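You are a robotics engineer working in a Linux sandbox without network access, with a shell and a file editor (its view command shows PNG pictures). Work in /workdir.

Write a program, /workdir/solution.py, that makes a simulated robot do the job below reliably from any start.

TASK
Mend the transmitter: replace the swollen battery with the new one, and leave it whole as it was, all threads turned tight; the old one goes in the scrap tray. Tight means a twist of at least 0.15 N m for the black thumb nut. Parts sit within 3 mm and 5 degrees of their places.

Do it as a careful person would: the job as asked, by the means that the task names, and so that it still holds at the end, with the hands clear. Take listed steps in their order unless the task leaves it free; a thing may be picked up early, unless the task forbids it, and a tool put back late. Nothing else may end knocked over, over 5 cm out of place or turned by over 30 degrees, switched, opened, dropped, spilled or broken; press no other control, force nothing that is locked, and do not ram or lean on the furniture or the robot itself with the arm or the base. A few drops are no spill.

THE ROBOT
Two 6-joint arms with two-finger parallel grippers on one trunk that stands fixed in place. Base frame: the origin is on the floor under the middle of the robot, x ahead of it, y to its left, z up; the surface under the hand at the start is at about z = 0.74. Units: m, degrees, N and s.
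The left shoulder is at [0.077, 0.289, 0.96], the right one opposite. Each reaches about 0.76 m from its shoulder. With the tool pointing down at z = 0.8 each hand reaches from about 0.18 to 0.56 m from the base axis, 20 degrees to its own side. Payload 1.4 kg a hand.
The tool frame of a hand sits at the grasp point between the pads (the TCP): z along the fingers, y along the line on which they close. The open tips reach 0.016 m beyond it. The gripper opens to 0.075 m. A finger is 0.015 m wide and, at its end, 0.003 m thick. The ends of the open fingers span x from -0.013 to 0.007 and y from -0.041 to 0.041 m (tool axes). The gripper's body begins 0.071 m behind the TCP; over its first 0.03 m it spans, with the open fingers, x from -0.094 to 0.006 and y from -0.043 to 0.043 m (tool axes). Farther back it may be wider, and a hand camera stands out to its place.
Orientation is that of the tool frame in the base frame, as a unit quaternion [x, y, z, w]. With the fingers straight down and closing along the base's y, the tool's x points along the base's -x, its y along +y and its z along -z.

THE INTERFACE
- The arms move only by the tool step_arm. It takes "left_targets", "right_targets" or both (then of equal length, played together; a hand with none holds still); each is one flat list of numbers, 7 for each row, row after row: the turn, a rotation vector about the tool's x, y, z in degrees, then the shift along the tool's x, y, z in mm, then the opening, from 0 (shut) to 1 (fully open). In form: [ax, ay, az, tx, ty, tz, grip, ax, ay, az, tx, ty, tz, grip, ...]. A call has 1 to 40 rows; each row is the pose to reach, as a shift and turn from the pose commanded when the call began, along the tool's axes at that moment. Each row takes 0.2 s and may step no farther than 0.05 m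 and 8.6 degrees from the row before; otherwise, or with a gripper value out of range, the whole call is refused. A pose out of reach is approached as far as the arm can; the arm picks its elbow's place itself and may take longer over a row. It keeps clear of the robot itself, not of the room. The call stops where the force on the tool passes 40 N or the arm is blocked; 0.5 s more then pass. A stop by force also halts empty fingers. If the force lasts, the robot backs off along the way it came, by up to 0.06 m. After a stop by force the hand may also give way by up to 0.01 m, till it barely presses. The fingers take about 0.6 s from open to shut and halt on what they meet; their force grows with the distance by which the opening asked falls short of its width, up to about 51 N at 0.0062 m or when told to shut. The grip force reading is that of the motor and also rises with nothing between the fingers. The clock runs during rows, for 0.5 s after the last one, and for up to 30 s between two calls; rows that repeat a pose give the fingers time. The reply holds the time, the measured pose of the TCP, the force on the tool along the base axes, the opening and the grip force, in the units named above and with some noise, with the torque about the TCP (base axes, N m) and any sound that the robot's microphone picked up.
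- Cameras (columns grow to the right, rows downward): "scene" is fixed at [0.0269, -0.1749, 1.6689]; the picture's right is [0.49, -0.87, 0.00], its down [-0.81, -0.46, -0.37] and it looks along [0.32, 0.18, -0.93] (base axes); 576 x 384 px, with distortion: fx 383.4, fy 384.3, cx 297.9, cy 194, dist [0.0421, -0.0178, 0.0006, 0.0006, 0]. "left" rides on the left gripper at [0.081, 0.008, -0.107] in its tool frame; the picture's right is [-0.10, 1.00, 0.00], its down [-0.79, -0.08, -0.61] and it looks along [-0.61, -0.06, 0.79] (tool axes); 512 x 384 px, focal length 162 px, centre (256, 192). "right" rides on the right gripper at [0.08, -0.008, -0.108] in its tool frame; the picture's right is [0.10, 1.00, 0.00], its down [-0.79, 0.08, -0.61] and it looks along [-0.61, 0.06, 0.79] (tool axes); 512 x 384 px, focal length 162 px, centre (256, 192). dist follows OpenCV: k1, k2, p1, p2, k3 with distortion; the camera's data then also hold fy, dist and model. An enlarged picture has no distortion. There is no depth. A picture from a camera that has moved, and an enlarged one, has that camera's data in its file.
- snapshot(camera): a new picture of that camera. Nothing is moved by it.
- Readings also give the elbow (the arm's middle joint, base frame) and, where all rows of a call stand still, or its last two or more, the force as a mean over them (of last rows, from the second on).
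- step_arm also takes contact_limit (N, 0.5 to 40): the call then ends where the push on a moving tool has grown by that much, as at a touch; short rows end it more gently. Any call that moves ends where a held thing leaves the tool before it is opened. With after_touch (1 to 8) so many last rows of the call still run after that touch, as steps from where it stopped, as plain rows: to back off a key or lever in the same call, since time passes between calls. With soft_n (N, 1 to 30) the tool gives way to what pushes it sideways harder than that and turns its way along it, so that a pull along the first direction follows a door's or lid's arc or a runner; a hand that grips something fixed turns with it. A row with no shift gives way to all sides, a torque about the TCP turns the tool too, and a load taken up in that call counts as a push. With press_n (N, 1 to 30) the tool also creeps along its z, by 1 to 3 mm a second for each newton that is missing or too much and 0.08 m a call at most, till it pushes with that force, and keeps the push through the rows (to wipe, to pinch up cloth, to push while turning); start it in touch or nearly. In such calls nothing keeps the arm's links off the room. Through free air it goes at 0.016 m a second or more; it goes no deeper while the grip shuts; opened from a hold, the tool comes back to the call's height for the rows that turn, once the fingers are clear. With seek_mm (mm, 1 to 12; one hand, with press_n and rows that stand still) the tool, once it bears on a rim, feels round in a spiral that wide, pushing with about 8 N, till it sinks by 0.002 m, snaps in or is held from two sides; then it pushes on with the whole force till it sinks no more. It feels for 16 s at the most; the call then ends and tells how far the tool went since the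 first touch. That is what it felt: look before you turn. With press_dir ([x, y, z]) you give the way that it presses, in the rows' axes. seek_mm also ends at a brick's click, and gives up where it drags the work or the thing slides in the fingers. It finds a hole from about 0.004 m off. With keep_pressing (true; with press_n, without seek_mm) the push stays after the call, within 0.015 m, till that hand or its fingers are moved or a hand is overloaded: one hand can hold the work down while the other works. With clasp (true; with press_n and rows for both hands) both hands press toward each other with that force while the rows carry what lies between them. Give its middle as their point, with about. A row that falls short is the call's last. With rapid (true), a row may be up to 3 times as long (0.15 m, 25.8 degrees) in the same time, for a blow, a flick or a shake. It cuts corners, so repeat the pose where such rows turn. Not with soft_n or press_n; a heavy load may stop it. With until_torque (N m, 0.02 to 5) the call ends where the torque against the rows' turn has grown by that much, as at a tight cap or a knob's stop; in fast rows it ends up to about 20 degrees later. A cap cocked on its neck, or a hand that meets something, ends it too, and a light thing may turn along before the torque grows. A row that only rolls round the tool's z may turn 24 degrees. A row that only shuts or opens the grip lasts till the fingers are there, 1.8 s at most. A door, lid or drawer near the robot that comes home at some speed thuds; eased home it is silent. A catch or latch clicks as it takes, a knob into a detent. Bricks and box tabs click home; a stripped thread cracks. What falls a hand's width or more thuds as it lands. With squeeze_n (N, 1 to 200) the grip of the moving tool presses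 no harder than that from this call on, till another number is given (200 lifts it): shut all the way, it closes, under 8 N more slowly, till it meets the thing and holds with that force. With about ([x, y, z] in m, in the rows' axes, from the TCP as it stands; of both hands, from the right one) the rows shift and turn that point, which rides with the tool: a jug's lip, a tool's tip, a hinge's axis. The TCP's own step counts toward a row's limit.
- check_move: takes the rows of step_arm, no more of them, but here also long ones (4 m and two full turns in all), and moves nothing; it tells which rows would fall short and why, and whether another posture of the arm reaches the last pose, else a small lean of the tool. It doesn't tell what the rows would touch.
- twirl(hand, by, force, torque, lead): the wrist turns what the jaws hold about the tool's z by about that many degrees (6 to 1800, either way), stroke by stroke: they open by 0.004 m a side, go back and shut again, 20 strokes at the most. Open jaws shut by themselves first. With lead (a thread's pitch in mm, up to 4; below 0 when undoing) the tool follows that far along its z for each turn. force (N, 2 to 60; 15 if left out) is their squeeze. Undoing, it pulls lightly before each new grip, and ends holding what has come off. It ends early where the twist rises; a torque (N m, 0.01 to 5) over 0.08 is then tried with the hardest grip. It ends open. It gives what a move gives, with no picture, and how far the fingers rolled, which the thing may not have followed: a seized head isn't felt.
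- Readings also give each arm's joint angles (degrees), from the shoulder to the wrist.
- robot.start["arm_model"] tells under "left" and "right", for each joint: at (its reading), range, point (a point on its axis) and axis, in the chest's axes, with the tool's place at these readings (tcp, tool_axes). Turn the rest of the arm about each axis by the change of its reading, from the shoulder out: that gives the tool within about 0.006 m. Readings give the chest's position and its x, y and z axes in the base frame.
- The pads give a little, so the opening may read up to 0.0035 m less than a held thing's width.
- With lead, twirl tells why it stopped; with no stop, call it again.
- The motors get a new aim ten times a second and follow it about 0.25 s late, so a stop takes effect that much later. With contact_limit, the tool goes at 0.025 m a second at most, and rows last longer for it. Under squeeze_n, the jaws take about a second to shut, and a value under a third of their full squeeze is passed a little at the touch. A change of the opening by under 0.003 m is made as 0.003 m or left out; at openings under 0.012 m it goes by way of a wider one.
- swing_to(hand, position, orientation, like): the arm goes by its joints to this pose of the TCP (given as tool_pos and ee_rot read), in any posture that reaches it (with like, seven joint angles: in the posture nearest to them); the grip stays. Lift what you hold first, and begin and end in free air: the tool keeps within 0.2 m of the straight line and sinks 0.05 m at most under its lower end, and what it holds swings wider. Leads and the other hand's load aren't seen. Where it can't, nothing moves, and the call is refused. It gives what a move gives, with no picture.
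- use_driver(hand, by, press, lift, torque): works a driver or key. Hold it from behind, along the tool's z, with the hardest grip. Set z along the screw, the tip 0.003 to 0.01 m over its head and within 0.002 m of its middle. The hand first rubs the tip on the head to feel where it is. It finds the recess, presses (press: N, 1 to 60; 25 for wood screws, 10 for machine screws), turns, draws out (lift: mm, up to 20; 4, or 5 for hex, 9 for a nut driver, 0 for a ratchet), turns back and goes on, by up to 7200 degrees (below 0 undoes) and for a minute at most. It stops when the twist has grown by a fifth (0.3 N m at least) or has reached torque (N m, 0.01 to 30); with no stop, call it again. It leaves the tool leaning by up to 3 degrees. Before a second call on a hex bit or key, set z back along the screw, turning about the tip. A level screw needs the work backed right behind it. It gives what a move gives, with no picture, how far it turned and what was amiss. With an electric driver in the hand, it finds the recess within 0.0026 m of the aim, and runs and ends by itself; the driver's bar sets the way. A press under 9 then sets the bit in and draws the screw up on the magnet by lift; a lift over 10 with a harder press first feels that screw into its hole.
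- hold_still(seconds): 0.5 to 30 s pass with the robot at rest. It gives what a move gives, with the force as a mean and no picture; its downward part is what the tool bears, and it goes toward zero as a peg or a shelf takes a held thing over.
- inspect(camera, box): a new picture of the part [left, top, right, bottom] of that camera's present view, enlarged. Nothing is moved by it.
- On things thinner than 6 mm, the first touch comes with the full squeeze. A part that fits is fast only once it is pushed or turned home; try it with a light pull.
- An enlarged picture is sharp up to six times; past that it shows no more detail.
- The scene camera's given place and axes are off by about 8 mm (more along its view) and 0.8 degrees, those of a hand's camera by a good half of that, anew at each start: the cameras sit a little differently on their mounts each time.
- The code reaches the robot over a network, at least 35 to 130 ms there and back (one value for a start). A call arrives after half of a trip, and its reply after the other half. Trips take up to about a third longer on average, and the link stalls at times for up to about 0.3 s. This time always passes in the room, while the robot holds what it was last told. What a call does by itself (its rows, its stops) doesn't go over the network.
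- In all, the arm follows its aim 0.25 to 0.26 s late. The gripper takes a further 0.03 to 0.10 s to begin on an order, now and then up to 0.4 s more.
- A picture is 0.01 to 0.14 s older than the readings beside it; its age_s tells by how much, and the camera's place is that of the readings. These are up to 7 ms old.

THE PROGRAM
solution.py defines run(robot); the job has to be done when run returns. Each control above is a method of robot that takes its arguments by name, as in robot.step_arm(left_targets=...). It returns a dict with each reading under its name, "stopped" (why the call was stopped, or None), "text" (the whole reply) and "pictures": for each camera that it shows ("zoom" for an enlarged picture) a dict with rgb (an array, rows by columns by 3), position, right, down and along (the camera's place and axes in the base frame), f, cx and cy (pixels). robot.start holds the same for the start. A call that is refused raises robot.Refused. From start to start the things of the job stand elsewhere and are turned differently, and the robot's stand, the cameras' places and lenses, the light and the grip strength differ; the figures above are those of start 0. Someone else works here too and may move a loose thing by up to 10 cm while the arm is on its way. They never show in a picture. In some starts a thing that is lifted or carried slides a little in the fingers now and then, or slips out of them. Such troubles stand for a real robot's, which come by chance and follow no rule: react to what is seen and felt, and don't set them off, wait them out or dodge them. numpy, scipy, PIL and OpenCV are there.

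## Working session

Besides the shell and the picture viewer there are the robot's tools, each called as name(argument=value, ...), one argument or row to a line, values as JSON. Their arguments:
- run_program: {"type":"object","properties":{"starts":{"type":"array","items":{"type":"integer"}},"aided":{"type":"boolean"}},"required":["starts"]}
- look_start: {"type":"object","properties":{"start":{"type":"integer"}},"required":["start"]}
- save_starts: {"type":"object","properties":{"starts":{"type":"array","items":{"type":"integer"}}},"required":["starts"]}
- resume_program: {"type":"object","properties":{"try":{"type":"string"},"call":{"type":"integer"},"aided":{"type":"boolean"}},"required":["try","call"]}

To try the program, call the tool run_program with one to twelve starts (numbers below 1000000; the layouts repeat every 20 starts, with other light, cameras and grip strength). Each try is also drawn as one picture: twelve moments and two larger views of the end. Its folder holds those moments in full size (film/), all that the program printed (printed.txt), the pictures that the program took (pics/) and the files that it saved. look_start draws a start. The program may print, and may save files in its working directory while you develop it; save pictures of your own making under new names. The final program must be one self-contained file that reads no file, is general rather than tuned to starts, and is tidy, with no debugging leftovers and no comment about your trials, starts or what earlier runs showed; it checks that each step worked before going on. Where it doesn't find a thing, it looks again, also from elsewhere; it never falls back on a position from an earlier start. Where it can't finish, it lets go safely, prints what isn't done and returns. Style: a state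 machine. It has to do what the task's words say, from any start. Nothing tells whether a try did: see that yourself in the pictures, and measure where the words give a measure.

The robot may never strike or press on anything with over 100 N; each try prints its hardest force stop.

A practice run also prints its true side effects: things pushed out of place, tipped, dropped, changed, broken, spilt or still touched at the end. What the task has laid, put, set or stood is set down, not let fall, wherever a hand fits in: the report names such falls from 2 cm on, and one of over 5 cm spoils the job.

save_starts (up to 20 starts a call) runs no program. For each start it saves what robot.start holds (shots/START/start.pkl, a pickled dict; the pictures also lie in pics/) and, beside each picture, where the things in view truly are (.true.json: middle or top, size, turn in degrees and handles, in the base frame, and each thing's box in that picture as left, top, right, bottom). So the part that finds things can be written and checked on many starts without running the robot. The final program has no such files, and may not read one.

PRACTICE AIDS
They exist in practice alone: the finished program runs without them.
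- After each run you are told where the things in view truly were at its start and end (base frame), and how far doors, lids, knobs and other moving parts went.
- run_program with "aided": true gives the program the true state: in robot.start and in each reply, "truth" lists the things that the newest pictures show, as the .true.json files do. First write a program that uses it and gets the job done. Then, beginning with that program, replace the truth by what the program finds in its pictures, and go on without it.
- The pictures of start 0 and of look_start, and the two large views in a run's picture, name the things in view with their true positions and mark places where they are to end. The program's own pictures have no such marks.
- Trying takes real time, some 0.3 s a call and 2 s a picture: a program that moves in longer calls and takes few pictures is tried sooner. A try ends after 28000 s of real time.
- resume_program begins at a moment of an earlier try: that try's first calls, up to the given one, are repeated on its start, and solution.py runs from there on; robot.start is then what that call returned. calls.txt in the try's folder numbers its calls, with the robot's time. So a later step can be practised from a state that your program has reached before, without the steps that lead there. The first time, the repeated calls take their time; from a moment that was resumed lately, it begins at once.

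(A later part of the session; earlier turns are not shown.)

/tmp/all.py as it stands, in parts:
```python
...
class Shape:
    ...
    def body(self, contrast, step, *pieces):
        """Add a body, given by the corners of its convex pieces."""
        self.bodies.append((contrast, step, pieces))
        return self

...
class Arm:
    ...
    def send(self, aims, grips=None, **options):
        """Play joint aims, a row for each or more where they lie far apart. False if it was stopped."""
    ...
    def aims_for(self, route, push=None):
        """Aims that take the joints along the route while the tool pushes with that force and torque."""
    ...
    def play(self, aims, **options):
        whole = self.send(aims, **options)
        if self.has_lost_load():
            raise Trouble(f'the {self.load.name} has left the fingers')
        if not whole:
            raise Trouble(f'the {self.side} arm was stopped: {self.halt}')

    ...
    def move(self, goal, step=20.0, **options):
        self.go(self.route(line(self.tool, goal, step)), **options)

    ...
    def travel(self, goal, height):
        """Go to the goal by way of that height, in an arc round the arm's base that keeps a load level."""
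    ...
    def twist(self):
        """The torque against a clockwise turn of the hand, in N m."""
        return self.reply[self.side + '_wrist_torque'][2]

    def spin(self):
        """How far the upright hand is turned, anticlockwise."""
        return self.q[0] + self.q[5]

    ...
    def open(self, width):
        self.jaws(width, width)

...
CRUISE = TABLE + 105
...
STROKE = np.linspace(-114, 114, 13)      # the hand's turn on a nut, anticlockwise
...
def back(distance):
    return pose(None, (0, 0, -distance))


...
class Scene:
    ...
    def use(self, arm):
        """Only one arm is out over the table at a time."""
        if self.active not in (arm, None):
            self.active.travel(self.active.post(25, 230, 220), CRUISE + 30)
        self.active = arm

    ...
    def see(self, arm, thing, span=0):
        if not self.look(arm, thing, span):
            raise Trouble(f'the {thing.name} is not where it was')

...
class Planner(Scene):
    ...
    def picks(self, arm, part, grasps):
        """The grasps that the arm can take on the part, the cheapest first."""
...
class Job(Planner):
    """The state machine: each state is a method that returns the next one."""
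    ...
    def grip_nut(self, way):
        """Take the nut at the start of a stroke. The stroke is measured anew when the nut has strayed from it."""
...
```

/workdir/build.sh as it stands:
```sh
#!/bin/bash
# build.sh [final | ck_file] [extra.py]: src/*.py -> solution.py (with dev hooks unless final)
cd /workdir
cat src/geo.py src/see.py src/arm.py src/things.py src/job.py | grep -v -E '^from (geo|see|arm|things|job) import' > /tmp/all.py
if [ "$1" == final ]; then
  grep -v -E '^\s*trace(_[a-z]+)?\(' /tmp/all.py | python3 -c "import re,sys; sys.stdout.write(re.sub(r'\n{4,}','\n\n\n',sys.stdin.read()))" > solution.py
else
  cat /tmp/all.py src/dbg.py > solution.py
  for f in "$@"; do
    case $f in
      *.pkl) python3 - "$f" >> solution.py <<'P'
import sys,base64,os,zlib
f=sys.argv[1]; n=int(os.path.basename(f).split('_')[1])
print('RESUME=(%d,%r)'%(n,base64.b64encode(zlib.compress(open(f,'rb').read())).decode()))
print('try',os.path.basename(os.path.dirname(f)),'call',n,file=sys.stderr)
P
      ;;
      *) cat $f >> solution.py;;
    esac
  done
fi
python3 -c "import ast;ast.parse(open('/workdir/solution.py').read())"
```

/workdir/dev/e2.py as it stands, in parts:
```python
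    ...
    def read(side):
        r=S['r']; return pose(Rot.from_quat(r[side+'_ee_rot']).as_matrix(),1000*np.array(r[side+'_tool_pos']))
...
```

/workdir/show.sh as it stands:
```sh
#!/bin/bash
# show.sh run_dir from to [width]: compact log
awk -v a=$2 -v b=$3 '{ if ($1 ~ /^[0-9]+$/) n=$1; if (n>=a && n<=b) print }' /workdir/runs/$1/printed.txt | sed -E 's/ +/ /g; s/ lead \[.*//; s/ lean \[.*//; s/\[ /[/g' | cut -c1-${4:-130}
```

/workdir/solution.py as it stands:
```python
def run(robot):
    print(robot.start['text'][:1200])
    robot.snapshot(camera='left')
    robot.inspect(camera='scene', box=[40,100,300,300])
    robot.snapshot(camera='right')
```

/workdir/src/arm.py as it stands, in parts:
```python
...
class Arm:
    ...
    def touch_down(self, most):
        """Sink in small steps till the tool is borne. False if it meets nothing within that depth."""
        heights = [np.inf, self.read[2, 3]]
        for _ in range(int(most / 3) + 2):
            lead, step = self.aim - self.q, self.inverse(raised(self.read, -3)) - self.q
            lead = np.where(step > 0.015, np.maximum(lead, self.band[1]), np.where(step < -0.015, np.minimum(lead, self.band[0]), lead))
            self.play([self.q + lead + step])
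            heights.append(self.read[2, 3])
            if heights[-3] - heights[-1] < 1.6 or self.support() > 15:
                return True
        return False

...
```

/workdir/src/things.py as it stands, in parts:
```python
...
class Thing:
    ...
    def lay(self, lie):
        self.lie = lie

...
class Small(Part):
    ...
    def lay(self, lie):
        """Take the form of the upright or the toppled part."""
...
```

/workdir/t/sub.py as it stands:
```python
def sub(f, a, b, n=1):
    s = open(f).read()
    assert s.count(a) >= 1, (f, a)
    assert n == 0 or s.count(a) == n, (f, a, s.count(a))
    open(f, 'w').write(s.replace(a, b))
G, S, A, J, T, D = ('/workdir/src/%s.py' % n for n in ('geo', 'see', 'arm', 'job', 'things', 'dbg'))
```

```bash
cd /workdir && ./show.sh 036_start105 158 168 170; ./show.sh 043_start143 895 903 170; ./show.sh 043_start143 920 929 170; ls runs | tail -62 | tr '\n' ' '; for d in runs/035_* ; do n=$(grep -c swing_to $d/calls.txt); [ $n -gt 0 ] && (echo $d $n; cat $d/printed.txt | cut -c1-140); done
```

```text
 158 . l t237 [357.8 298.7 790.9 y-75.5 t0.4] F [-0.2 -0.5 0.3] Mz 0.0 w20.7
 159 fit thumb nut q=0.94 d [0.1 0. -0.1] [0. 0. 0.] at [358.0 298.4 774.3 y-150.0 t0.4]
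 159 == set_down t=237 cpu=14 thumb nut table
 160 . l t238 [357.5 300.2 763.2 y-75.7 t0.4] F [-0.2 -0.1 0.4] Mz -0.01 w20.7
 161 . l t239 [354.4 299.6 757.6 y-75.8 t0.7] F [-0.7 -0.5 0.8] Mz -0.01 w20.7
 162 . l t240 [353.4 300.2 754.6 y-75.7 t0.8] F [0.1 1.3 4.1] Mz 0.01 w20.7
 163 . l t240 [353.4 299.9 754.2 y-75.7 t0.8] F [-1.6 0.7 7. ] Mz 0.02 w20.7
 164 . l t241 [353.3 299.8 753.8 y-75.7 t0.8] F [-2. 1.1 9.7] Mz 0.0 w20.7
 164 ground -2.83
 164 == release t=241 cpu=14 thumb nut table
 165 ## step_arm ['stopped in row 1 (left hand): the force on the tool passed its limit at 40 N (the readings are from after the stop); the commanded pose is now the meas
 165 . l t242 [349.8 298.2 754.7 y-75.8 t1.7] F [2.3 0. -0.5] Mz -0.02 w33.2
 167 . l t244 [351.1 299.2 754.3 y-75.8 t1.3] F [-1.5 0.2 4.2] Mz 0.03 w37.8
 168 . l t246 [352.8 299.6 781.6 y-75.8 t1.0] F [-1.2 1.2 -0.9] Mz 0.06 w37.8
 895 . l t1212 [292.1 217.6 780.2 y120.1 t0.5] F [-1.1 0.4 9.6] Mz -0.04 w37.7
 896 . l t1214 [292.2 217.6 780.1 y120.0 t0.7] F [-1.2 0.9 11.1] Mz 0.01 w37.7
 897 . l t1215 [292.0 217.9 779.7 y120.0 t0.9] F [-2.6 0.5 9.8] Mz 0.01 w37.7
 898 . l t1216 [289.9 219.2 776.5 y119.9 t2.1] F [-0.9 1.4 24.2] Mz -0.02 w37.7
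 899 . l t1218 [289.9 220.0 776.3 y120.1 t2.1] F [-2.5 1.3 25.8] Mz -0.07 w37.7
 900 . l t1219 [289.8 220.3 776.0 y120.0 t2.1] F [-1. 0.1 26.5] Mz -0.06 w37.7
 901 . l t1220 [289.3 220.9 775.3 y120.0 t2.1] F [-0.9 -0.4 26. ] Mz 0.02 w37.7
 902 ## step_arm ['stopped in row 3 (left hand): the force on the tool passed its limit at 40 N (the readings are from after the stop); the commanded pose is now the meas
 902 . l t1221 [287.2 223.0 775.3 y120.0 t2.6] F [0.3 0.2 -0.1] Mz -0.02 w37.7
pick: the left arm was stopped: stopped in row 3 (left hand): the force on the tool passed its limit at 40 N (the readings are from after the stop); the commanded pose is
 903 == recover t=1222 cpu=61 stick knob seat
 920 . l t1248 [287.8 221.0 783.0 y90.1 t2.6] F [-3.2 0.4 16.8] Mz -0.02 w37.4
 921 . l t1250 [287.7 220.7 782.9 y89.8 t2.6] F [-2.4 0. 18.6] Mz -0.05 w37.4
 922 . l t1251 [285.4 225.3 777.4 y90.0 t3.7] F [-6.1 -1.5 31.7] Mz -0.11 w37.1
 923 . l t1253 [285.4 225.4 777.4 y89.9 t3.7] F [-5.7 -2.4 32.4] Mz -0.13 w37.1
 924 . l t1254 [285.4 225.6 777.2 y90.0 t3.7] F [-7.5 -0.9 33.6] Mz -0.09 w37.1
 925 . l t1255 [285.4 225.9 776.9 y89.9 t3.8] F [-8.6 -1. 32.6] Mz -0.13 w37.1
 926 . l t1256 [285.4 226.2 776.8 y89.7 t3.8] F [-7.1 -1.4 33.3] Mz -0.13 w37.1
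 927 . l t1257 [285.5 226.3 776.5 y89.7 t3.8] F [-8.2 -1.4 34.5] Mz -0.13 w37.1
 928 ## step_arm ['stopped in row 1 (left hand): the force on the tool passed its limit at 40 N (the readings are from after the stop); the commanded pose is now the meas
 928 . l t1258 [282.9 229.9 780.8 y89.7 t5.0] F [0.6 0.1 0.6] Mz -0.05 w37.7
pick: the left arm was stopped: stopped in row 1 (left hand): the force on the tool passed its limit at 40 N (the readings are from after the stop); the commanded pose is
 929 == recover t=1259 cpu=70 stick knob seat
035_start111 035_start112 035_start113 035_start114 035_start115 035_start116 035_start117 035_start118 035_start119 036_start105 036_start109 036_start113 036_start118 037_start118 038_start109 039_start113 039_start118 039_start4 039_start7 040_start113 041_start131 041_start156 041_start21 041_start45 041_start68 041_start92 042_start15 042_start156 042_start37 042_start45 042_start68 042_start92 043_start113 043_start133 043_start134 043_start138 043_start143 044_start1 044_start13 044_start6 045_start1 045_start13 045_start6 046_start13 046_start2 046_start6 047_start113 047_start143 048_start143 049_start143 050_start200 050_start201 050_start202 050_start203 050_start204 050_start205 050_start206 050_start207 050_start208 050_start209 051_start201 052_start201 runs/035_start110 1
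carry: the screen board has left the fingers
The battery is changed and the transmitter is whole.
runs/035_start111 1
carry: the new battery has left the fingers
The battery is changed and the transmitter is whole.
runs/035_start113 2
carry: the screen board has left the fingers
plan: no way is seen to bring the stick knob to the seat
plan: no way is seen to bring the stick knob to the seat
plan: no way is seen to bring the stick knob to the seat
plan: no way is seen to bring the stick knob to the seat
plan: no way is seen to bring the stick knob to the seat
plan: no way is seen to bring the stick knob to the seat
plan: no way is seen to bring the stick knob to the seat
plan: no way is seen to bring the stick knob to the seat
plan: no way is seen to bring the stick knob to the seat
plan: no way is seen to bring the stick knob to the seat
plan: no way is seen to bring the stick knob to the seat
plan: no way is seen to bring the stick knob to the seat
plan: no way is seen to bring the stick knob to the seat
plan: no way is seen to bring the stick knob to the seat
plan: no way is seen to bring the stick knob to the seat
plan: no way is seen to bring the stick knob to the seat
plan: no way is seen to bring the stick knob to the seat
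plan: no way is seen to bring the stick knob to the seat
plan: no way is seen to bring the stick knob to the seat
Not done: the stick knob is still to go to the seat.
Not done: the stick knob is still to go to the seat.
runs/035_start115 2
The battery is changed and the transmitter is whole.
```

```bash
cd /workdir && python3 - <<'P'
exec(open('t/sub.py').read())
sub(A,"            self.play([self.q + lead + step])\n","            self.play(list(np.linspace(self.aim, self.q + lead + step, 3)[1:]))\n")
sub(A,"Sink in small steps till","Sink in small, slow steps till")
P
./build.sh final && cat > t/lint.py <<'P'
import ast, builtins, symtable, sys, re
src=open('/workdir/solution.py').read()
g={}; exec(compile(src,'solution.py','exec'),g)
def walk(t):
    for s in t.get_symbols():
        if s.is_global() and s.is_referenced() and s.get_name() not in g and not hasattr(builtins,s.get_name()): print('undefined',t.get_name(),s.get_name())
        if t.get_type()=='function' and s.is_local() and s.is_assigned() and not s.is_referenced() and s.get_name()!='_' and not any(s.get_name() in [x.get_name() for x in c.get_symbols()] or any(s.get_name() in [y.get_name() for y in d.get_symbols()] for d in c.get_children()) for c in t.get_children()): print('unused local',t.get_name(),s.get_name())
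    for c in t.get_children(): walk(c)
walk(symtable.symtable(src,'s','exec'))
tree=ast.parse(src)
names=[n.name for n in ast.walk(tree) if isinstance(n,(ast.FunctionDef,ast.ClassDef))]+[t.id for n in tree.body if isinstance(n,ast.Assign) for tt in n.targets for t in ast.walk(tt) if isinstance(t,ast.Name)]
for n in set(names):
    if len(re.findall(r'\b'+n+r'\b',src))<2: print('unused',n)
stored={n.attr for n in ast.walk(tree) if isinstance(n,ast.Attribute) and isinstance(n.ctx,ast.Store)}|{t.id for c in ast.walk(tree) if isinstance(c,ast.ClassDef) for n in c.body if isinstance(n,ast.Assign) for tt in n.targets for t in ast.walk(tt) if isinstance(t,ast.Name)}
loaded={n.attr for n in ast.walk(tree) if isinstance(n,ast.Attribute) and isinstance(n.ctx,ast.Load)}|{n.id for n in ast.walk(tree) if isinstance(n,ast.Name) and isinstance(n.ctx,ast.Load)}
print('stored, never read:',sorted(stored-loaded))
import numpy as np, cv2, itertools, contextlib
from scipy.spatial.transform import Rotation
known=set(names)|stored|set(dir(np))|set(dir(np.ndarray))|set(dir(cv2))|set(dir(np.linalg))|set(dir(Rotation))|set(dir(list))|set(dir(str))|set(dir(dict))|set(dir(itertools))|set(dir(contextlib))
print('attrs unknown:',sorted({n.attr for n in ast.walk(tree) if isinstance(n,ast.Attribute)}-known))
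b=g['Transmitter']()
for p in b.parts:
    for lie in list(p.lies)+([180] if isinstance(p,g['Nut']) else []):
        for ty in (int,np.int64,np.float64):
            p.lay(ty(lie)); assert p.grasps and p.righting.shape==(4,4)
    p.lay(180*(np.float64(13)<15)) if isinstance(p,g['Nut']) else None
print('lay ok')
P
python3 t/lint.py; awk 'length>140' solution.py
```

```text
unused local seen_from image
unused local hand_solids side
unused local jacobian T
unused local send grip
unused local lay rolls
unused local lay y
unused local lay z
unused local choose goals
unused local labour seats
unused local examine sights
stored, never read: []
attrs unknown: ['Refused', 'equations', 'inspect', 'snapshot', 'start', 'step_arm', 'swing_to', 'vertices']
lay ok
```

```bash
cd /workdir && cp -r src bak/src_053 && cp solution.py bak/final_053.py && grep -n "image" src/see.py | head
```

```text
72:def sample(image, uv):
74:    return cv2.remap(image, uv[..., 0], uv[..., 1], cv2.INTER_LINEAR, borderMode=cv2.BORDER_REPLICATE)
120:            def image(points):
124:            hulls = [ConvexHull(image(piece)[:, :2]) for piece in pieces]
127:                outer = np.all([(image(rim.points) @ other.equations.T).max(1) > -1e-6 for other in hulls], 0)
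```

run_program(
  starts=[210,211,212,213,214,215,216,217,218,219],
)

```text
start 210: the program ran to its end; ended at 1081 s after 845 calls; force stops 0; side effects: none; picture: runs/053_start210/film.png
truly, at the start (base frame, m): transmitter housing middle [0.358, 0.094, 0.766], turned -24.0 degrees; screen board middle [0.343, 0.06, 0.774], turned -24.0 degrees; orange key pad middle [0.33, 0.03, 0.776], turned -24.0 degrees; white face plate middle [0.343, 0.06, 0.785], turned -24.0 degrees; new battery middle [0.523, -0.084, 0.749], turned 112.0 degrees; black thumb nut middle [0.27, 0.048, 0.786], turned -24.0 degrees; black thumb nut middle [0.384, -0.002, 0.786], turned -24.0 degrees; blue stick knob middle [0.296, 0.098, 0.79], turned -24.0 degrees; blue stick knob middle [0.403, 0.051, 0.79], turned -24.0 degrees; scrap top [0.285, -0.22, 0.744], turned -90.0 degrees; scrap tray middle [0.285, -0.22, 0.754], turned -90.0 degrees; leaflet middle [0.702, 0.135, 0.873], turned -93.0 degrees
truly, at the end (base frame, m): transmitter housing middle [0.359, 0.084, 0.766], turned -25.0 degrees; screen board middle [0.343, 0.049, 0.774], turned -24.0 degrees; orange key pad middle [0.33, 0.02, 0.776], turned -24.0 degrees; white face plate middle [0.343, 0.049, 0.785], turned -25.0 degrees; new battery middle [0.343, 0.049, 0.754], turned -25.0 degrees; black thumb nut middle [0.27, 0.039, 0.786], turned 20.0 degrees; black thumb nut middle [0.383, -0.013, 0.786], turned -36.0 degrees; blue stick knob middle [0.297, 0.088, 0.79], turned 5.0 degrees; blue stick knob middle [0.402, 0.04, 0.79], turned -24.0 degrees; swollen battery middle [0.273, -0.221, 0.753], turned -14.0 degrees; scrap top [0.282, -0.219, 0.744], turned -91.0 degrees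; scrap tray middle [0.282, -0.219, 0.754], turned -91.0 degrees
The battery is changed and the transmitter is whole.

start 211: the program ran to its end; ended at 1110 s after 796 calls; force stops 0; side effects: none; picture: runs/053_start211/film.png
truly, at the start (base frame, m): transmitter housing middle [0.475, 0.154, 0.766], turned -97.0 degrees; screen board middle [0.438, 0.159, 0.774], turned -97.0 degrees; orange key pad middle [0.406, 0.162, 0.776], turned -97.0 degrees; white face plate middle [0.438, 0.159, 0.785], turned -97.0 degrees; new battery middle [0.423, -0.048, 0.749], turned 150.0 degrees; black thumb nut middle [0.406, 0.225, 0.786], turned -97.0 degrees; black thumb nut middle [0.391, 0.102, 0.786], turned -97.0 degrees; blue stick knob middle [0.461, 0.214, 0.79], turned -97.0 degrees; blue stick knob middle [0.447, 0.099, 0.79], turned -97.0 degrees; scrap top [0.335, -0.22, 0.744], turned -90.0 degrees; scrap tray middle [0.335, -0.22, 0.754], turned -90.0 degrees
truly, at the end (base frame, m): transmitter housing middle [0.461, 0.154, 0.766], turned -99.0 degrees; screen board middle [0.424, 0.16, 0.774], turned -99.0 degrees; orange key pad middle [0.393, 0.165, 0.776], turned -99.0 degrees; white face plate middle [0.424, 0.161, 0.785], turned -99.0 degrees; new battery middle [0.424, 0.16, 0.754], turned -99.0 degrees; black thumb nut middle [0.394, 0.227, 0.786], turned -78.0 degrees; black thumb nut middle [0.375, 0.105, 0.786], turned -53.0 degrees; blue stick knob middle [0.449, 0.215, 0.79], turned -123.0 degrees; blue stick knob middle [0.431, 0.1, 0.79], turned -122.0 degrees; swollen battery middle [0.329, -0.224, 0.753], turned -166.0 degrees; scrap top [0.335, -0.22, 0.744], turned -90.0 degrees; scrap tray middle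 [0.335, -0.22, 0.754], turned -90.0 degrees
The battery is changed and the transmitter is whole.

start 212: the program ran to its end; ended at 1027 s after 829 calls; force stops 0; side effects: none; picture: runs/053_start212/film.png
truly, at the start (base frame, m): transmitter housing middle [0.395, 0.196, 0.766], turned -114.0 degrees; screen board middle [0.361, 0.212, 0.774], turned -114.0 degrees; orange key pad middle [0.332, 0.225, 0.776], turned -114.0 degrees; white face plate middle [0.361, 0.212, 0.785], turned -114.0 degrees; new battery middle [0.441, -0.003, 0.749], turned 53.0 degrees; black thumb nut middle [0.35, 0.285, 0.786], turned -114.0 degrees; black thumb nut middle [0.299, 0.172, 0.786], turned -114.0 degrees; blue stick knob middle [0.399, 0.258, 0.79], turned -114.0 degrees; blue stick knob middle [0.351, 0.153, 0.79], turned -114.0 degrees; scrap top [0.285, -0.17, 0.744], turned -90.0 degrees; scrap tray middle [0.285, -0.17, 0.754], turned -90.0 degrees; leaflet middle [0.718, 0.21, 0.873], turned -89.0 degrees
truly, at the end (base frame, m): transmitter housing middle [0.39, 0.2, 0.766], turned -114.0 degrees; screen board middle [0.355, 0.216, 0.774], turned -115.0 degrees; orange key pad middle [0.327, 0.229, 0.776], turned -115.0 degrees; white face plate middle [0.356, 0.216, 0.785], turned -114.0 degrees; new battery middle [0.356, 0.216, 0.754], turned -114.0 degrees; black thumb nut middle [0.345, 0.289, 0.786], turned -47.0 degrees; black thumb nut middle [0.294, 0.176, 0.786], turned -69.0 degrees; blue stick knob middle [0.394, 0.262, 0.79], turned -114.0 degrees; blue stick knob middle [0.347, 0.156, 0.79], turned -115.0 degrees; swollen battery middle [0.28, -0.17, 0.753], turned -168.0 degrees; scrap top [0.285,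 -0.17, 0.744], turned -90.0 degrees; scrap tray middle [0.285, -0.17, 0.754], turned -90.0 degrees
The battery is changed and the transmitter is whole.

start 213: the program ran to its end; ended at 1137 s after 884 calls; force stops 0; side effects: none; picture: runs/053_start213/film.png
truly, at the start (base frame, m): transmitter housing middle [0.367, 0.163, 0.766], turned -96.0 degrees; screen board middle [0.33, 0.168, 0.774], turned -96.0 degrees; orange key pad middle [0.298, 0.171, 0.776], turned -96.0 degrees; white face plate middle [0.33, 0.168, 0.785], turned -96.0 degrees; new battery middle [0.48, -0.013, 0.749], turned -156.0 degrees; black thumb nut middle [0.297, 0.233, 0.786], turned -96.0 degrees; black thumb nut middle [0.284, 0.11, 0.786], turned -96.0 degrees; blue stick knob middle [0.352, 0.223, 0.79], turned -96.0 degrees; blue stick knob middle [0.34, 0.108, 0.79], turned -96.0 degrees; scrap top [0.268, -0.049, 0.744], turned -91.0 degrees; scrap tray middle [0.268, -0.049, 0.754], turned -91.0 degrees; leaflet middle [0.688, -0.045, 0.873], turned -82.0 degrees
truly, at the end (base frame, m): transmitter housing middle [0.361, 0.161, 0.766], turned -99.0 degrees; screen board middle [0.324, 0.168, 0.774], turned -99.0 degrees; orange key pad middle [0.292, 0.172, 0.776], turned -99.0 degrees; white face plate middle [0.324, 0.168, 0.785], turned -99.0 degrees; new battery middle [0.324, 0.167, 0.754], turned -99.0 degrees; black thumb nut middle [0.295, 0.235, 0.786], turned -29.0 degrees; black thumb nut middle [0.274, 0.113, 0.786], turned -57.0 degrees; blue stick knob middle [0.349, 0.222, 0.79], turned -98.0 degrees; blue stick knob middle [0.33, 0.108, 0.79], turned -97.0 degrees; swollen battery middle [0.266, -0.049, 0.753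], turned -155.0 degrees; scrap top [0.268, -0.049, 0.744], turned -91.0 degrees; scrap tray middle [0.268, -0.049, 0.754], turned -91.0 degrees
carry: the new battery has left the fingers
The battery is changed and the transmitter is whole.

start 214: the program ran to its end; ended at 1078 s after 865 calls; force stops 0; side effects: none; picture: runs/053_start214/film.png
truly, at the start (base frame, m): transmitter housing middle [0.512, 0.282, 0.766], turned -137.0 degrees; screen board middle [0.486, 0.31, 0.774], turned -137.0 degrees; orange key pad middle [0.465, 0.333, 0.776], turned -137.0 degrees; white face plate middle [0.486, 0.31, 0.785], turned -137.0 degrees; new battery middle [0.651, 0.025, 0.749], turned 104.0 degrees; black thumb nut middle [0.504, 0.381, 0.786], turned -137.0 degrees; black thumb nut middle [0.414, 0.296, 0.786], turned -137.0 degrees; blue stick knob middle [0.54, 0.338, 0.79], turned -137.0 degrees; blue stick knob middle [0.455, 0.258, 0.79], turned -137.0 degrees; scrap top [0.447, -0.002, 0.744], turned 110.0 degrees; scrap tray middle [0.447, -0.002, 0.754], turned 110.0 degrees
truly, at the end (base frame, m): transmitter housing middle [0.502, 0.289, 0.766], turned -133.0 degrees; screen board middle [0.474, 0.314, 0.774], turned -132.0 degrees; orange key pad middle [0.451, 0.336, 0.776], turned -132.0 degrees; white face plate middle [0.474, 0.314, 0.785], turned -133.0 degrees; new battery middle [0.474, 0.314, 0.754], turned -132.0 degrees; black thumb nut middle [0.486, 0.387, 0.786], turned -64.0 degrees; black thumb nut middle [0.402, 0.296, 0.786], turned -83.0 degrees; blue stick knob middle [0.525, 0.346, 0.79], turned -136.0 degrees; blue stick knob middle [0.446, 0.261, 0.79], turned -102.0 degrees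; swollen battery middle [0.45, -0.007, 0.753], turned 136.0 degrees; scrap top [0.451, -0.009, 0.744], turned 105.0 degrees
The battery is changed and the transmitter is whole.

start 215: the program ran to its end; ended at 1116 s after 882 calls; force stops 0; side effects: none; picture: runs/053_start215/film.png
truly, at the start (base frame, m): transmitter housing middle [0.39, 0.045, 0.766], turned -87.0 degrees; screen board middle [0.353, 0.043, 0.774], turned -87.0 degrees; orange key pad middle [0.321, 0.041, 0.776], turned -87.0 degrees; white face plate middle [0.353, 0.043, 0.785], turned -87.0 degrees; new battery middle [0.632, -0.226, 0.749], turned -125.0 degrees; black thumb nut middle [0.31, 0.103, 0.786], turned -87.0 degrees; black thumb nut middle [0.316, -0.021, 0.786], turned -87.0 degrees; blue stick knob middle [0.366, 0.102, 0.79], turned -87.0 degrees; blue stick knob middle [0.372, -0.014, 0.79], turned -87.0 degrees; scrap top [0.335, -0.27, 0.744], turned -90.0 degrees; scrap tray middle [0.335, -0.27, 0.754], turned -90.0 degrees
truly, at the end (base frame, m): transmitter housing middle [0.381, 0.042, 0.766], turned -94.0 degrees; screen board middle [0.343, 0.045, 0.774], turned -94.0 degrees; orange key pad middle [0.312, 0.047, 0.776], turned -94.0 degrees; white face plate middle [0.344, 0.045, 0.785], turned -94.0 degrees; black thumb nut middle [0.308, 0.11, 0.786], turned -83.0 degrees; black thumb nut middle [0.299, -0.014, 0.786], turned -55.0 degrees; blue stick knob middle [0.364, 0.102, 0.79], turned -122.0 degrees; blue stick knob middle [0.355, -0.014, 0.79], turned -94.0 degrees; swollen battery middle [0.331, -0.27, 0.753], turned -139.0 degrees; scrap top [0.335, -0.27, 0.744], turned -90.0 degrees; scrap tray middle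 [0.335, -0.27, 0.754], turned -90.0 degrees
The battery is changed and the transmitter is whole.

start 216: the program ran to its end; ended at 1114 s after 846 calls; force stops 0; side effects: none; picture: runs/053_start216/film.png
truly, at the start (base frame, m): transmitter housing middle [0.469, 0.117, 0.766], turned -35.0 degrees; screen board middle [0.448, 0.086, 0.774], turned -35.0 degrees; orange key pad middle [0.429, 0.06, 0.776], turned -35.0 degrees; white face plate middle [0.448, 0.086, 0.785], turned -35.0 degrees; new battery middle [0.484, -0.079, 0.749], turned 68.0 degrees; black thumb nut middle [0.374, 0.089, 0.786], turned -35.0 degrees; black thumb nut middle [0.475, 0.018, 0.786], turned -35.0 degrees; blue stick knob middle [0.409, 0.133, 0.79], turned -35.0 degrees; blue stick knob middle [0.504, 0.066, 0.79], turned -35.0 degrees; scrap top [0.385, -0.22, 0.744], turned -90.0 degrees; scrap tray middle [0.385, -0.22, 0.754], turned -90.0 degrees
truly, at the end (base frame, m): transmitter housing middle [0.47, 0.115, 0.766], turned -36.0 degrees; screen board middle [0.448, 0.084, 0.774], turned -36.0 degrees; orange key pad middle [0.429, 0.059, 0.776], turned -36.0 degrees; white face plate middle [0.448, 0.085, 0.785], turned -35.0 degrees; new battery middle [0.448, 0.085, 0.754], turned -36.0 degrees; black thumb nut middle [0.374, 0.088, 0.786], turned 38.0 degrees; black thumb nut middle [0.475, 0.016, 0.786], turned 37.0 degrees; blue stick knob middle [0.41, 0.131, 0.79], turned -35.0 degrees; blue stick knob middle [0.504, 0.064, 0.79], turned -64.0 degrees; swollen battery middle [0.387, -0.227, 0.753], turned -88.0 degrees; scrap top [0.389, -0.227, 0.744], turned -89.0 degrees; scrap tray middle [0.389, -0.227, 0.754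], turned -89.0 degrees
The battery is changed and the transmitter is whole.

start 217: the program ran to its end; ended at 1030 s after 774 calls; force stops 0; side effects: none; picture: runs/053_start217/film.png
truly, at the start (base frame, m): transmitter housing middle [0.405, 0.304, 0.766], turned -93.0 degrees; screen board middle [0.368, 0.306, 0.774], turned -93.0 degrees; orange key pad middle [0.336, 0.307, 0.776], turned -93.0 degrees; white face plate middle [0.368, 0.306, 0.785], turned -93.0 degrees; new battery middle [0.242, 0.11, 0.749], turned -27.0 degrees; black thumb nut middle [0.33, 0.37, 0.786], turned -93.0 degrees; black thumb nut middle [0.325, 0.246, 0.786], turned -93.0 degrees; blue stick knob middle [0.386, 0.363, 0.79], turned -93.0 degrees; blue stick knob middle [0.381, 0.247, 0.79], turned -93.0 degrees; scrap top [0.48, -0.004, 0.744], turned -153.0 degrees; scrap tray middle [0.48, -0.004, 0.754], turned -153.0 degrees; leaflet middle [0.639, 0.326, 0.873], turned -88.0 degrees
truly, at the end (base frame, m): transmitter housing middle [0.398, 0.305, 0.766], turned -93.0 degrees; screen board middle [0.361, 0.307, 0.774], turned -93.0 degrees; orange key pad middle [0.329, 0.309, 0.776], turned -93.0 degrees; white face plate middle [0.361, 0.308, 0.785], turned -93.0 degrees; new battery middle [0.361, 0.307, 0.754], turned -93.0 degrees; black thumb nut middle [0.324, 0.372, 0.786], turned -74.0 degrees; black thumb nut middle [0.317, 0.248, 0.786], turned -70.0 degrees; blue stick knob middle [0.38, 0.364, 0.79], turned -63.0 degrees; blue stick knob middle [0.373, 0.249, 0.79], turned -95.0 degrees; swollen battery middle [0.48, -0.007, 0.753], turned -14.0 degrees; scrap top [0.487, -0.007, 0.744], turned -153.0 degrees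; leaflet middle [0.639, 0.326, 0.873], turned -88.0 degrees
The battery is changed and the transmitter is whole.

start 218: the program ran to its end; ended at 1021 s after 843 calls; force stops 0; side effects: none; picture: runs/053_start218/film.png
truly, at the start (base frame, m): transmitter housing middle [0.39, 0.302, 0.766], turned -117.0 degrees; screen board middle [0.357, 0.32, 0.774], turned -117.0 degrees; orange key pad middle [0.329, 0.334, 0.776], turned -117.0 degrees; white face plate middle [0.357, 0.32, 0.785], turned -117.0 degrees; new battery middle [0.23, 0.106, 0.749], turned -70.0 degrees; black thumb nut middle [0.35, 0.393, 0.786], turned -117.0 degrees; black thumb nut middle [0.293, 0.283, 0.786], turned -117.0 degrees; blue stick knob middle [0.398, 0.364, 0.79], turned -117.0 degrees; blue stick knob middle [0.345, 0.261, 0.79], turned -117.0 degrees; scrap top [0.285, -0.12, 0.744], turned -90.0 degrees; scrap tray middle [0.285, -0.12, 0.754], turned -90.0 degrees; leaflet middle [0.664, 0.169, 0.873], turned -90.0 degrees
truly, at the end (base frame, m): transmitter housing middle [0.384, 0.31, 0.766], turned -114.0 degrees; screen board middle [0.349, 0.325, 0.774], turned -114.0 degrees; orange key pad middle [0.32, 0.338, 0.776], turned -114.0 degrees; white face plate middle [0.35, 0.325, 0.785], turned -114.0 degrees; new battery middle [0.349, 0.325, 0.754], turned -114.0 degrees; black thumb nut middle [0.338, 0.398, 0.786], turned -97.0 degrees; black thumb nut middle [0.288, 0.285, 0.786], turned -37.0 degrees; blue stick knob middle [0.388, 0.372, 0.79], turned -113.0 degrees; blue stick knob middle [0.341, 0.266, 0.79], turned -114.0 degrees; swollen battery middle [0.283, -0.118, 0.753], turned 151.0 degrees; scrap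 top [0.285, -0.12, 0.744], turned -90.0 degrees; scrap tray middle [0.285, -0.12, 0.754], turned -90.0 degrees
The battery is changed and the transmitter is whole.

start 219: the program ran to its end; ended at 1193 s after 871 calls; force stops 0; side effects: none; picture: runs/053_start219/film.png
truly, at the start (base frame, m): transmitter housing middle [0.539, 0.083, 0.766], turned -28.0 degrees; screen board middle [0.522, 0.05, 0.774], turned -28.0 degrees; orange key pad middle [0.507, 0.022, 0.776], turned -28.0 degrees; white face plate middle [0.522, 0.05, 0.785], turned -28.0 degrees; new battery middle [0.51, -0.129, 0.749], turned -68.0 degrees; black thumb nut middle [0.448, 0.044, 0.786], turned -28.0 degrees; black thumb nut middle [0.558, -0.014, 0.786], turned -28.0 degrees; blue stick knob middle [0.478, 0.092, 0.79], turned -28.0 degrees; blue stick knob middle [0.581, 0.037, 0.79], turned -28.0 degrees; scrap top [0.435, -0.27, 0.744], turned -90.0 degrees; scrap tray middle [0.435, -0.27, 0.754], turned -90.0 degrees
truly, at the end (base frame, m): transmitter housing middle [0.538, 0.082, 0.766], turned -29.0 degrees; screen board middle [0.521, 0.049, 0.774], turned -29.0 degrees; orange key pad middle [0.505, 0.021, 0.776], turned -29.0 degrees; white face plate middle [0.52, 0.05, 0.785], turned -29.0 degrees; new battery middle [0.52, 0.049, 0.754], turned -29.0 degrees; black thumb nut middle [0.447, 0.044, 0.786], turned 35.0 degrees; black thumb nut middle [0.555, -0.016, 0.786], turned -15.0 degrees; blue stick knob middle [0.477, 0.091, 0.79], turned -58.0 degrees; blue stick knob middle [0.579, 0.035, 0.79], turned -15.0 degrees; swollen battery middle [0.433, -0.274, 0.753], turned -121.0 degrees; scrap top [0.437, -0.273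, 0.744], turned -90.0 degrees; scrap tray middle [0.437, -0.273, 0.754], turned -90.0 degrees
The battery is changed and the transmitter is whole.
```

```bash
cd /workdir && cat > t/judge.py <<'P'
import numpy as np
# start: housing(x,y,yaw) board pad plate new nut nut knob knob old tray
E={
210:[(359,84,-25),(343,49,-24),(330,20,-24),(343,49,-25),(343,49,-25),(270,39),(383,-13),(297,88),(402,40),(273,-221),(282,-219),(358,94,-24)],
211:[(461,154,-99),(424,160,-99),(393,165,-99),(424,161,-99),(424,160,-99),(394,227),(375,105),(449,215),(431,100),(329,-224),(335,-220),(475,154,-97)],
212:[(390,200,-114),(355,216,-115),(327,229,-115),(356,216,-114),(356,216,-114),(345,289),(294,176),(394,262),(347,156),(280,-170),(285,-170),(395,196,-114)],
213:[(361,161,-99),(324,168,-99),(292,172,-99),(324,168,-99),(324,167,-99),(295,235),(274,113),(349,222),(330,108),(266,-49),(268,-49),(367,163,-96)],
214:[(502,289,-133),(474,314,-132),(451,336,-132),(474,314,-133),(474,314,-132),(486,387),(402,296),(525,346),(446,261),(450,-7),(451,-9),(512,282,-137)],
215:[(381,42,-94),(343,45,-94),(312,47,-94),(344,45,-94),None,(308,110),(299,-14),(364,102),(355,-14),(331,-270),(335,-270),(390,45,-87)],
216:[(470,115,-36),(448,84,-36),(429,59,-36),(448,85,-35),(448,85,-36),(374,88),(475,16),(410,131),(504,64),(387,-227),(389,-227),(469,117,-35)],
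217:[(398,305,-93),(361,307,-93),(329,309,-93),(361,308,-93),(361,307,-93),(324,372),(317,248),(380,364),(373,249),(480,-7),(487,-7),(405,304,-93)],
218:[(384,310,-114),(349,325,-114),(320,338,-114),(350,325,-114),(349,325,-114),(338,398),(288,285),(388,372),(341,266),(283,-118),(285,-120),(390,302,-117)],
219:[(538,82,-29),(521,49,-29),(505,21,-29),(520,50,-29),(520,49,-29),(447,44),(555,-16),(477,91),(579,35),(433,-274),(437,-273),(539,83,-28)]}
seats=[(0,0),(0,-32),(0,0),(0,0),(-62,-40),(62,-40),(-58,16),(58,16)]
for s,e in E.items():
    x,y,a=e[0]; c,n=np.cos(np.radians(a)),np.sin(np.radians(a)); R=np.array([[c,-n],[n,c]])
    d=[np.linalg.norm(R.T@(np.array(p[:2])-(x,y))+(0,37.5)-q) for p,q in zip(e[1:9],seats) if p]
    t=[abs(p[2]-a) for p in e[1:5] if p]
    print(s,'worst part %.1f mm %d deg'%(max(d),max(t)),'| old from tray middle %.0f'%np.linalg.norm(np.subtract(e[9],e[10])),'| housing moved %.0f mm %d deg'%(np.hypot(x-e[11][0],y-e[11][1]),abs(a-e[11][2])))
P
python3 t/judge.py
```

```text
210 worst part 1.1 mm 1 deg | old from tray middle 9 | housing moved 10 mm 1 deg
211 worst part 1.1 mm 0 deg | old from tray middle 7 | housing moved 14 mm 2 deg
212 worst part 1.1 mm 1 deg | old from tray middle 5 | housing moved 6 mm 0 deg
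213 worst part 1.3 mm 0 deg | old from tray middle 2 | housing moved 6 mm 3 deg
214 worst part 1.6 mm 1 deg | old from tray middle 2 | housing moved 12 mm 4 deg
215 worst part 0.8 mm 0 deg | old from tray middle 4 | housing moved 9 mm 7 deg
216 worst part 0.8 mm 1 deg | old from tray middle 2 | housing moved 2 mm 1 deg
217 worst part 1.1 mm 0 deg | old from tray middle 7 | housing moved 7 mm 0 deg
218 worst part 0.8 mm 0 deg | old from tray middle 3 | housing moved 10 mm 3 deg
219 worst part 1.2 mm 0 deg | old from tray middle 4 | housing moved 1 mm 1 deg
```

View /workdir/runs/053_start213/film.png

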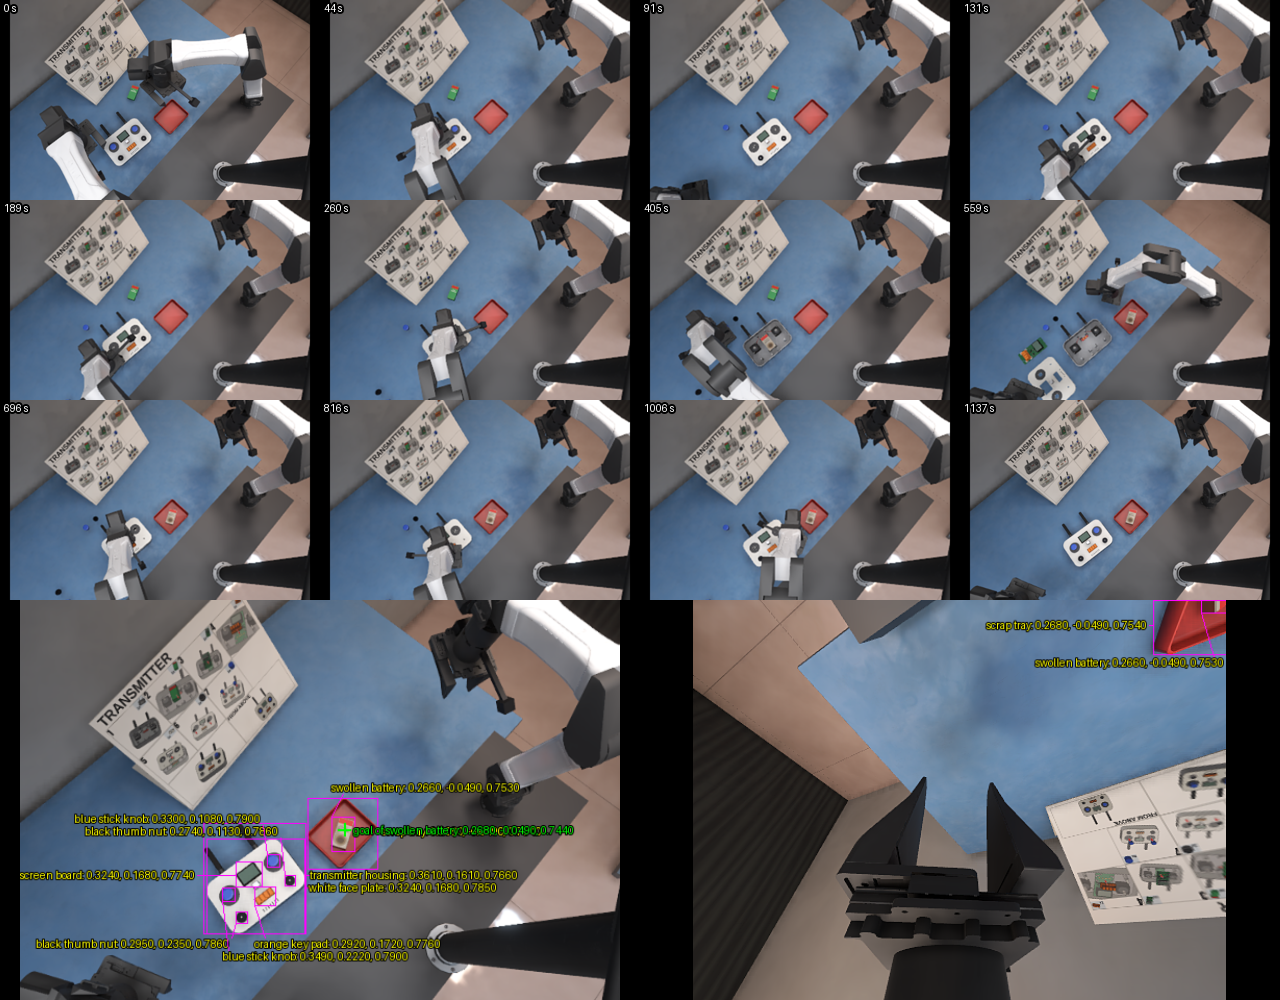

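```bash
cd /workdir && cat > x/breakaway.py <<'P'
def _breakaway(self, label):
    arm = self.arm = self.worker
    self.use(arm)
    for nut in self.body.nuts:
        self.part, self.route = nut, None
        grip = self.picks(arm, nut, nut.grasps)[0][1]
        arm.grip = nut.opening
        arm.travel(nut.pose @ grip @ back(40), CRUISE)
        self.see(arm, self.body, 30)
        arm.move(nut.pose @ grip @ back(5), 10)
        self.grip_nut(1)
        start, route, out = arm.spin(), np.array(self.route).T, []
        for k in np.arange(0.2, 5.1, 0.2):
            arm.send(arm.aims_for([np.array([np.interp(k, range(len(STROKE)), joint) for joint in route])]))
            out.append('%d:%.2f' % (arm.spin() - start, arm.twist()))
        print('BREAK', label, ' '.join(out))
        nut.turned += arm.spin() - start
        arm.open(nut.opening)
        arm.move(arm.tool @ back(25), 10)
    self.route = None
_lay_out, _finish = Job.lay_out, Job.finish
def lay_out(self):
    _breakaway(self, 'before')
    return _lay_out(self)
def finish(self):
    _breakaway(self, 'after')
    return _finish(self)
Job.lay_out, Job.finish = lay_out, finish
P
./build.sh x/breakaway.py
```

```text
(no output)
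```

run_program(
  starts=[217,208],
  aided=true,
)

```text
start 217: the program ran to its end; ended at 1214 s after 980 calls; force stops 0; side effects: none; picture: runs/054_start217/film.png
truly, at the start (base frame, m): transmitter housing middle [0.405, 0.304, 0.766], turned -93.0 degrees; screen board middle [0.368, 0.306, 0.774], turned -93.0 degrees; orange key pad middle [0.336, 0.307, 0.776], turned -93.0 degrees; white face plate middle [0.368, 0.306, 0.785], turned -93.0 degrees; new battery middle [0.242, 0.11, 0.749], turned -27.0 degrees; black thumb nut middle [0.33, 0.37, 0.786], turned -93.0 degrees; black thumb nut middle [0.325, 0.246, 0.786], turned -93.0 degrees; blue stick knob middle [0.386, 0.363, 0.79], turned -93.0 degrees; blue stick knob middle [0.381, 0.247, 0.79], turned -93.0 degrees; scrap top [0.48, -0.004, 0.744], turned -153.0 degrees; scrap tray middle [0.48, -0.004, 0.754], turned -153.0 degrees; leaflet middle [0.639, 0.326, 0.873], turned -88.0 degrees
truly, at the end (base frame, m): transmitter housing middle [0.397, 0.305, 0.766], turned -90.0 degrees; screen board middle [0.359, 0.306, 0.774], turned -90.0 degrees; orange key pad middle [0.328, 0.306, 0.776], turned -90.0 degrees; white face plate middle [0.359, 0.306, 0.786], turned -91.0 degrees; black thumb nut middle [0.32, 0.368, 0.786], turned 104.0 degrees; black thumb nut middle [0.319, 0.244, 0.786], turned 116.0 degrees; blue stick knob middle [0.376, 0.364, 0.79], turned -60.0 degrees; blue stick knob middle [0.375, 0.248, 0.79], turned -86.0 degrees; swollen battery middle [0.481, -0.007, 0.753], turned -14.0 degrees; scrap top [0.487, -0.006, 0.744], turned -152.0 degrees; leaflet middle [0.639, 0.326, 0.873], turned -88.0 degrees
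7.3 800.8 y141.3 t0.5] F [-1.1  2.   0.2] Mz -0.04 w21.6 lead [ 0.26  0.8  -0.39 -0.95 -0.98  0.67]
 975     . l t1205 [318.4 247.2 800.6 y145.1 t0.3] F [-0.8 -0.1  0.6] Mz -0.1 w21.6 lead [ 0.13  0.99 -0.65 -0.65 -0.74  0.86]
 976     . l t1206 [317.8 247.2 800.8 y148.7 t0.8] F [-2.6  0.9  0.4] Mz -0.03 w21.6 lead [ 0.21  0.75 -0.36 -0.55 -0.84  0.98]
BREAK after 2:-0.26 6:-0.25 10:-0.22 14:-0.22 18:-0.21 21:-0.13 25:-0.17 29:-0.08 33:-0.14 37:-0.11 41:-0.06 45:-0.05 48:-0.06 53:-0.02 56:-0.03 60:-0.06 64:-0.05 68:-0.06 71:-0.07 75:-0.04 79:-0.05 83:-0.09 87:-0.04 90:-0.10 94:-0.03
 977     . l t1207 [318.8 247.0 800.7 y148.5 t0.6] F [-1.3  0.4  0.2] Mz 0.04 w37.5 lead [ 0.04  0.72 -0.29 -0.4  -0.33  0.6 ]
 978     . l t1209 [319.3 246.8 825.4 y148.7 t0.6] F [ 0.4  0.8 -2.4] Mz -0.04 w37.5 lead [ 0.03 -0.49 -0.53  0.09 -0.32  0.34]
 979     . l t1210 [319.7 246.4 826.0 y148.7 t0.5] F [-0.5 -0.3 -0.8] Mz -0.04 w49.5 lead [ 0.1  -0.39 -0.39 -0.08 -0.37  0.2 ]
 980     . l t1214 [269.0 397.7 960.9 y-155.0 t10.1] F [-0.8 -0.7 -0.8] Mz 0.01 w49.5 lead [ 0.21 -0.47 -0.32 -0.09  0.1   0.27]
 980 == report t=1214 cpu=36 thumb nut seat
The battery is changed and the transmitter is whole.

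start 208: the program ran to its end; ended at 1312 s after 1023 calls; force stops 0; side effects: none; picture: runs/054_start208/film.png
truly, at the start (base frame, m): transmitter housing middle [0.453, 0.177, 0.766], turned -84.0 degrees; screen board middle [0.416, 0.173, 0.774], turned -84.0 degrees; orange key pad middle [0.384, 0.17, 0.776], turned -84.0 degrees; white face plate middle [0.416, 0.173, 0.785], turned -84.0 degrees; new battery middle [0.454, -0.202, 0.749], turned 85.0 degrees; black thumb nut middle [0.37, 0.23, 0.786], turned -84.0 degrees; black thumb nut middle [0.383, 0.107, 0.786], turned -84.0 degrees; blue stick knob middle [0.426, 0.232, 0.79], turned -84.0 degrees; blue stick knob middle [0.438, 0.117, 0.79], turned -84.0 degrees; scrap top [0.37, -0.061, 0.744], turned -73.0 degrees; scrap tray middle [0.37, -0.061, 0.754], turned -73.0 degrees; leaflet middle [0.721, 0.185, 0.873], turned -94.0 degrees
truly, at the end (base frame, m): transmitter housing middle [0.439, 0.178, 0.766], turned -86.0 degrees; screen board middle [0.402, 0.176, 0.774], turned -86.0 degrees; orange key pad middle [0.37, 0.174, 0.776], turned -86.0 degrees; white face plate middle [0.402, 0.176, 0.786], turned -87.0 degrees; black thumb nut middle [0.358, 0.234, 0.786], turned 169.0 degrees; black thumb nut middle [0.366, 0.111, 0.786], turned 146.0 degrees; blue stick knob middle [0.414, 0.234, 0.79], turned -87.0 degrees; blue stick knob middle [0.422, 0.118, 0.79], turned -85.0 degrees; swollen battery middle [0.373, -0.063, 0.753], turned -48.0 degrees; scrap top [0.375, -0.067, 0.744], turned -73.0 degrees; scrap tray middle [0.375, -0.067, 0.754], turned -73.0 degrees
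 111.1 800.2 y120.7 t0.4] F [-1.9  1.6  0. ] Mz -0.02 w20.8 lead [-0.23  0.78 -0.63  1.   -0.59  1.07]
1018     . l t1302 [363.0 111.0 800.3 y124.5 t0.3] F [-0.8  1.4  1.3] Mz -0.02 w20.8 lead [-0.3   0.66 -0.4   0.8  -0.57  1.13]
1019     . l t1303 [362.8 110.4 800.3 y128.2 t0.4] F [-0.8  0.6  0.6] Mz -0.08 w20.8 lead [-0.2   0.65 -0.4   0.76 -0.67  1.14]
BREAK after 1:-0.26 5:-0.30 9:-0.27 13:-0.25 16:-0.27 21:-0.25 25:-0.17 29:-0.23 33:-0.12 37:-0.16 40:-0.10 44:-0.07 48:-0.07 52:-0.06 56:-0.06 60:-0.07 64:-0.06 67:-0.03 72:-0.04 75:-0.05 79:-0.08 83:-0.05 86:-0.02 90:-0.02 94:-0.08
1020     . l t1304 [363.3 110.1 800.3 y128.1 t0.5] F [-0.7  0.5 -1.3] Mz -0.02 w37.6 lead [-0.27  0.48 -0.31  0.35 -0.3   0.55]
1021     . l t1306 [362.7 109.9 823.3 y128.3 t0.4] F [-0.5  0.4 -0.9] Mz -0.03 w37.6 lead [-0.35 -0.88 -0.74  0.82 -0.07  0.38]
1022     . l t1307 [363.1 109.7 823.3 y128.3 t0.4] F [ 1.5  0.  -0.9] Mz 0.0 w49.6 lead [-0.4  -0.79 -0.38  0.41  0.03  0.41]
1023     . l t1312 [270.8 400.0 959.7 y-155.4 t10.4] F [1.6 0.1 0.4] Mz -0.04 w49.6 lead [-0.32 -1.18  0.51  0.81  0.17  0.86]
1023 == report t=1312 cpu=40 thumb nut seat
The battery is changed and the transmitter is whole.
```

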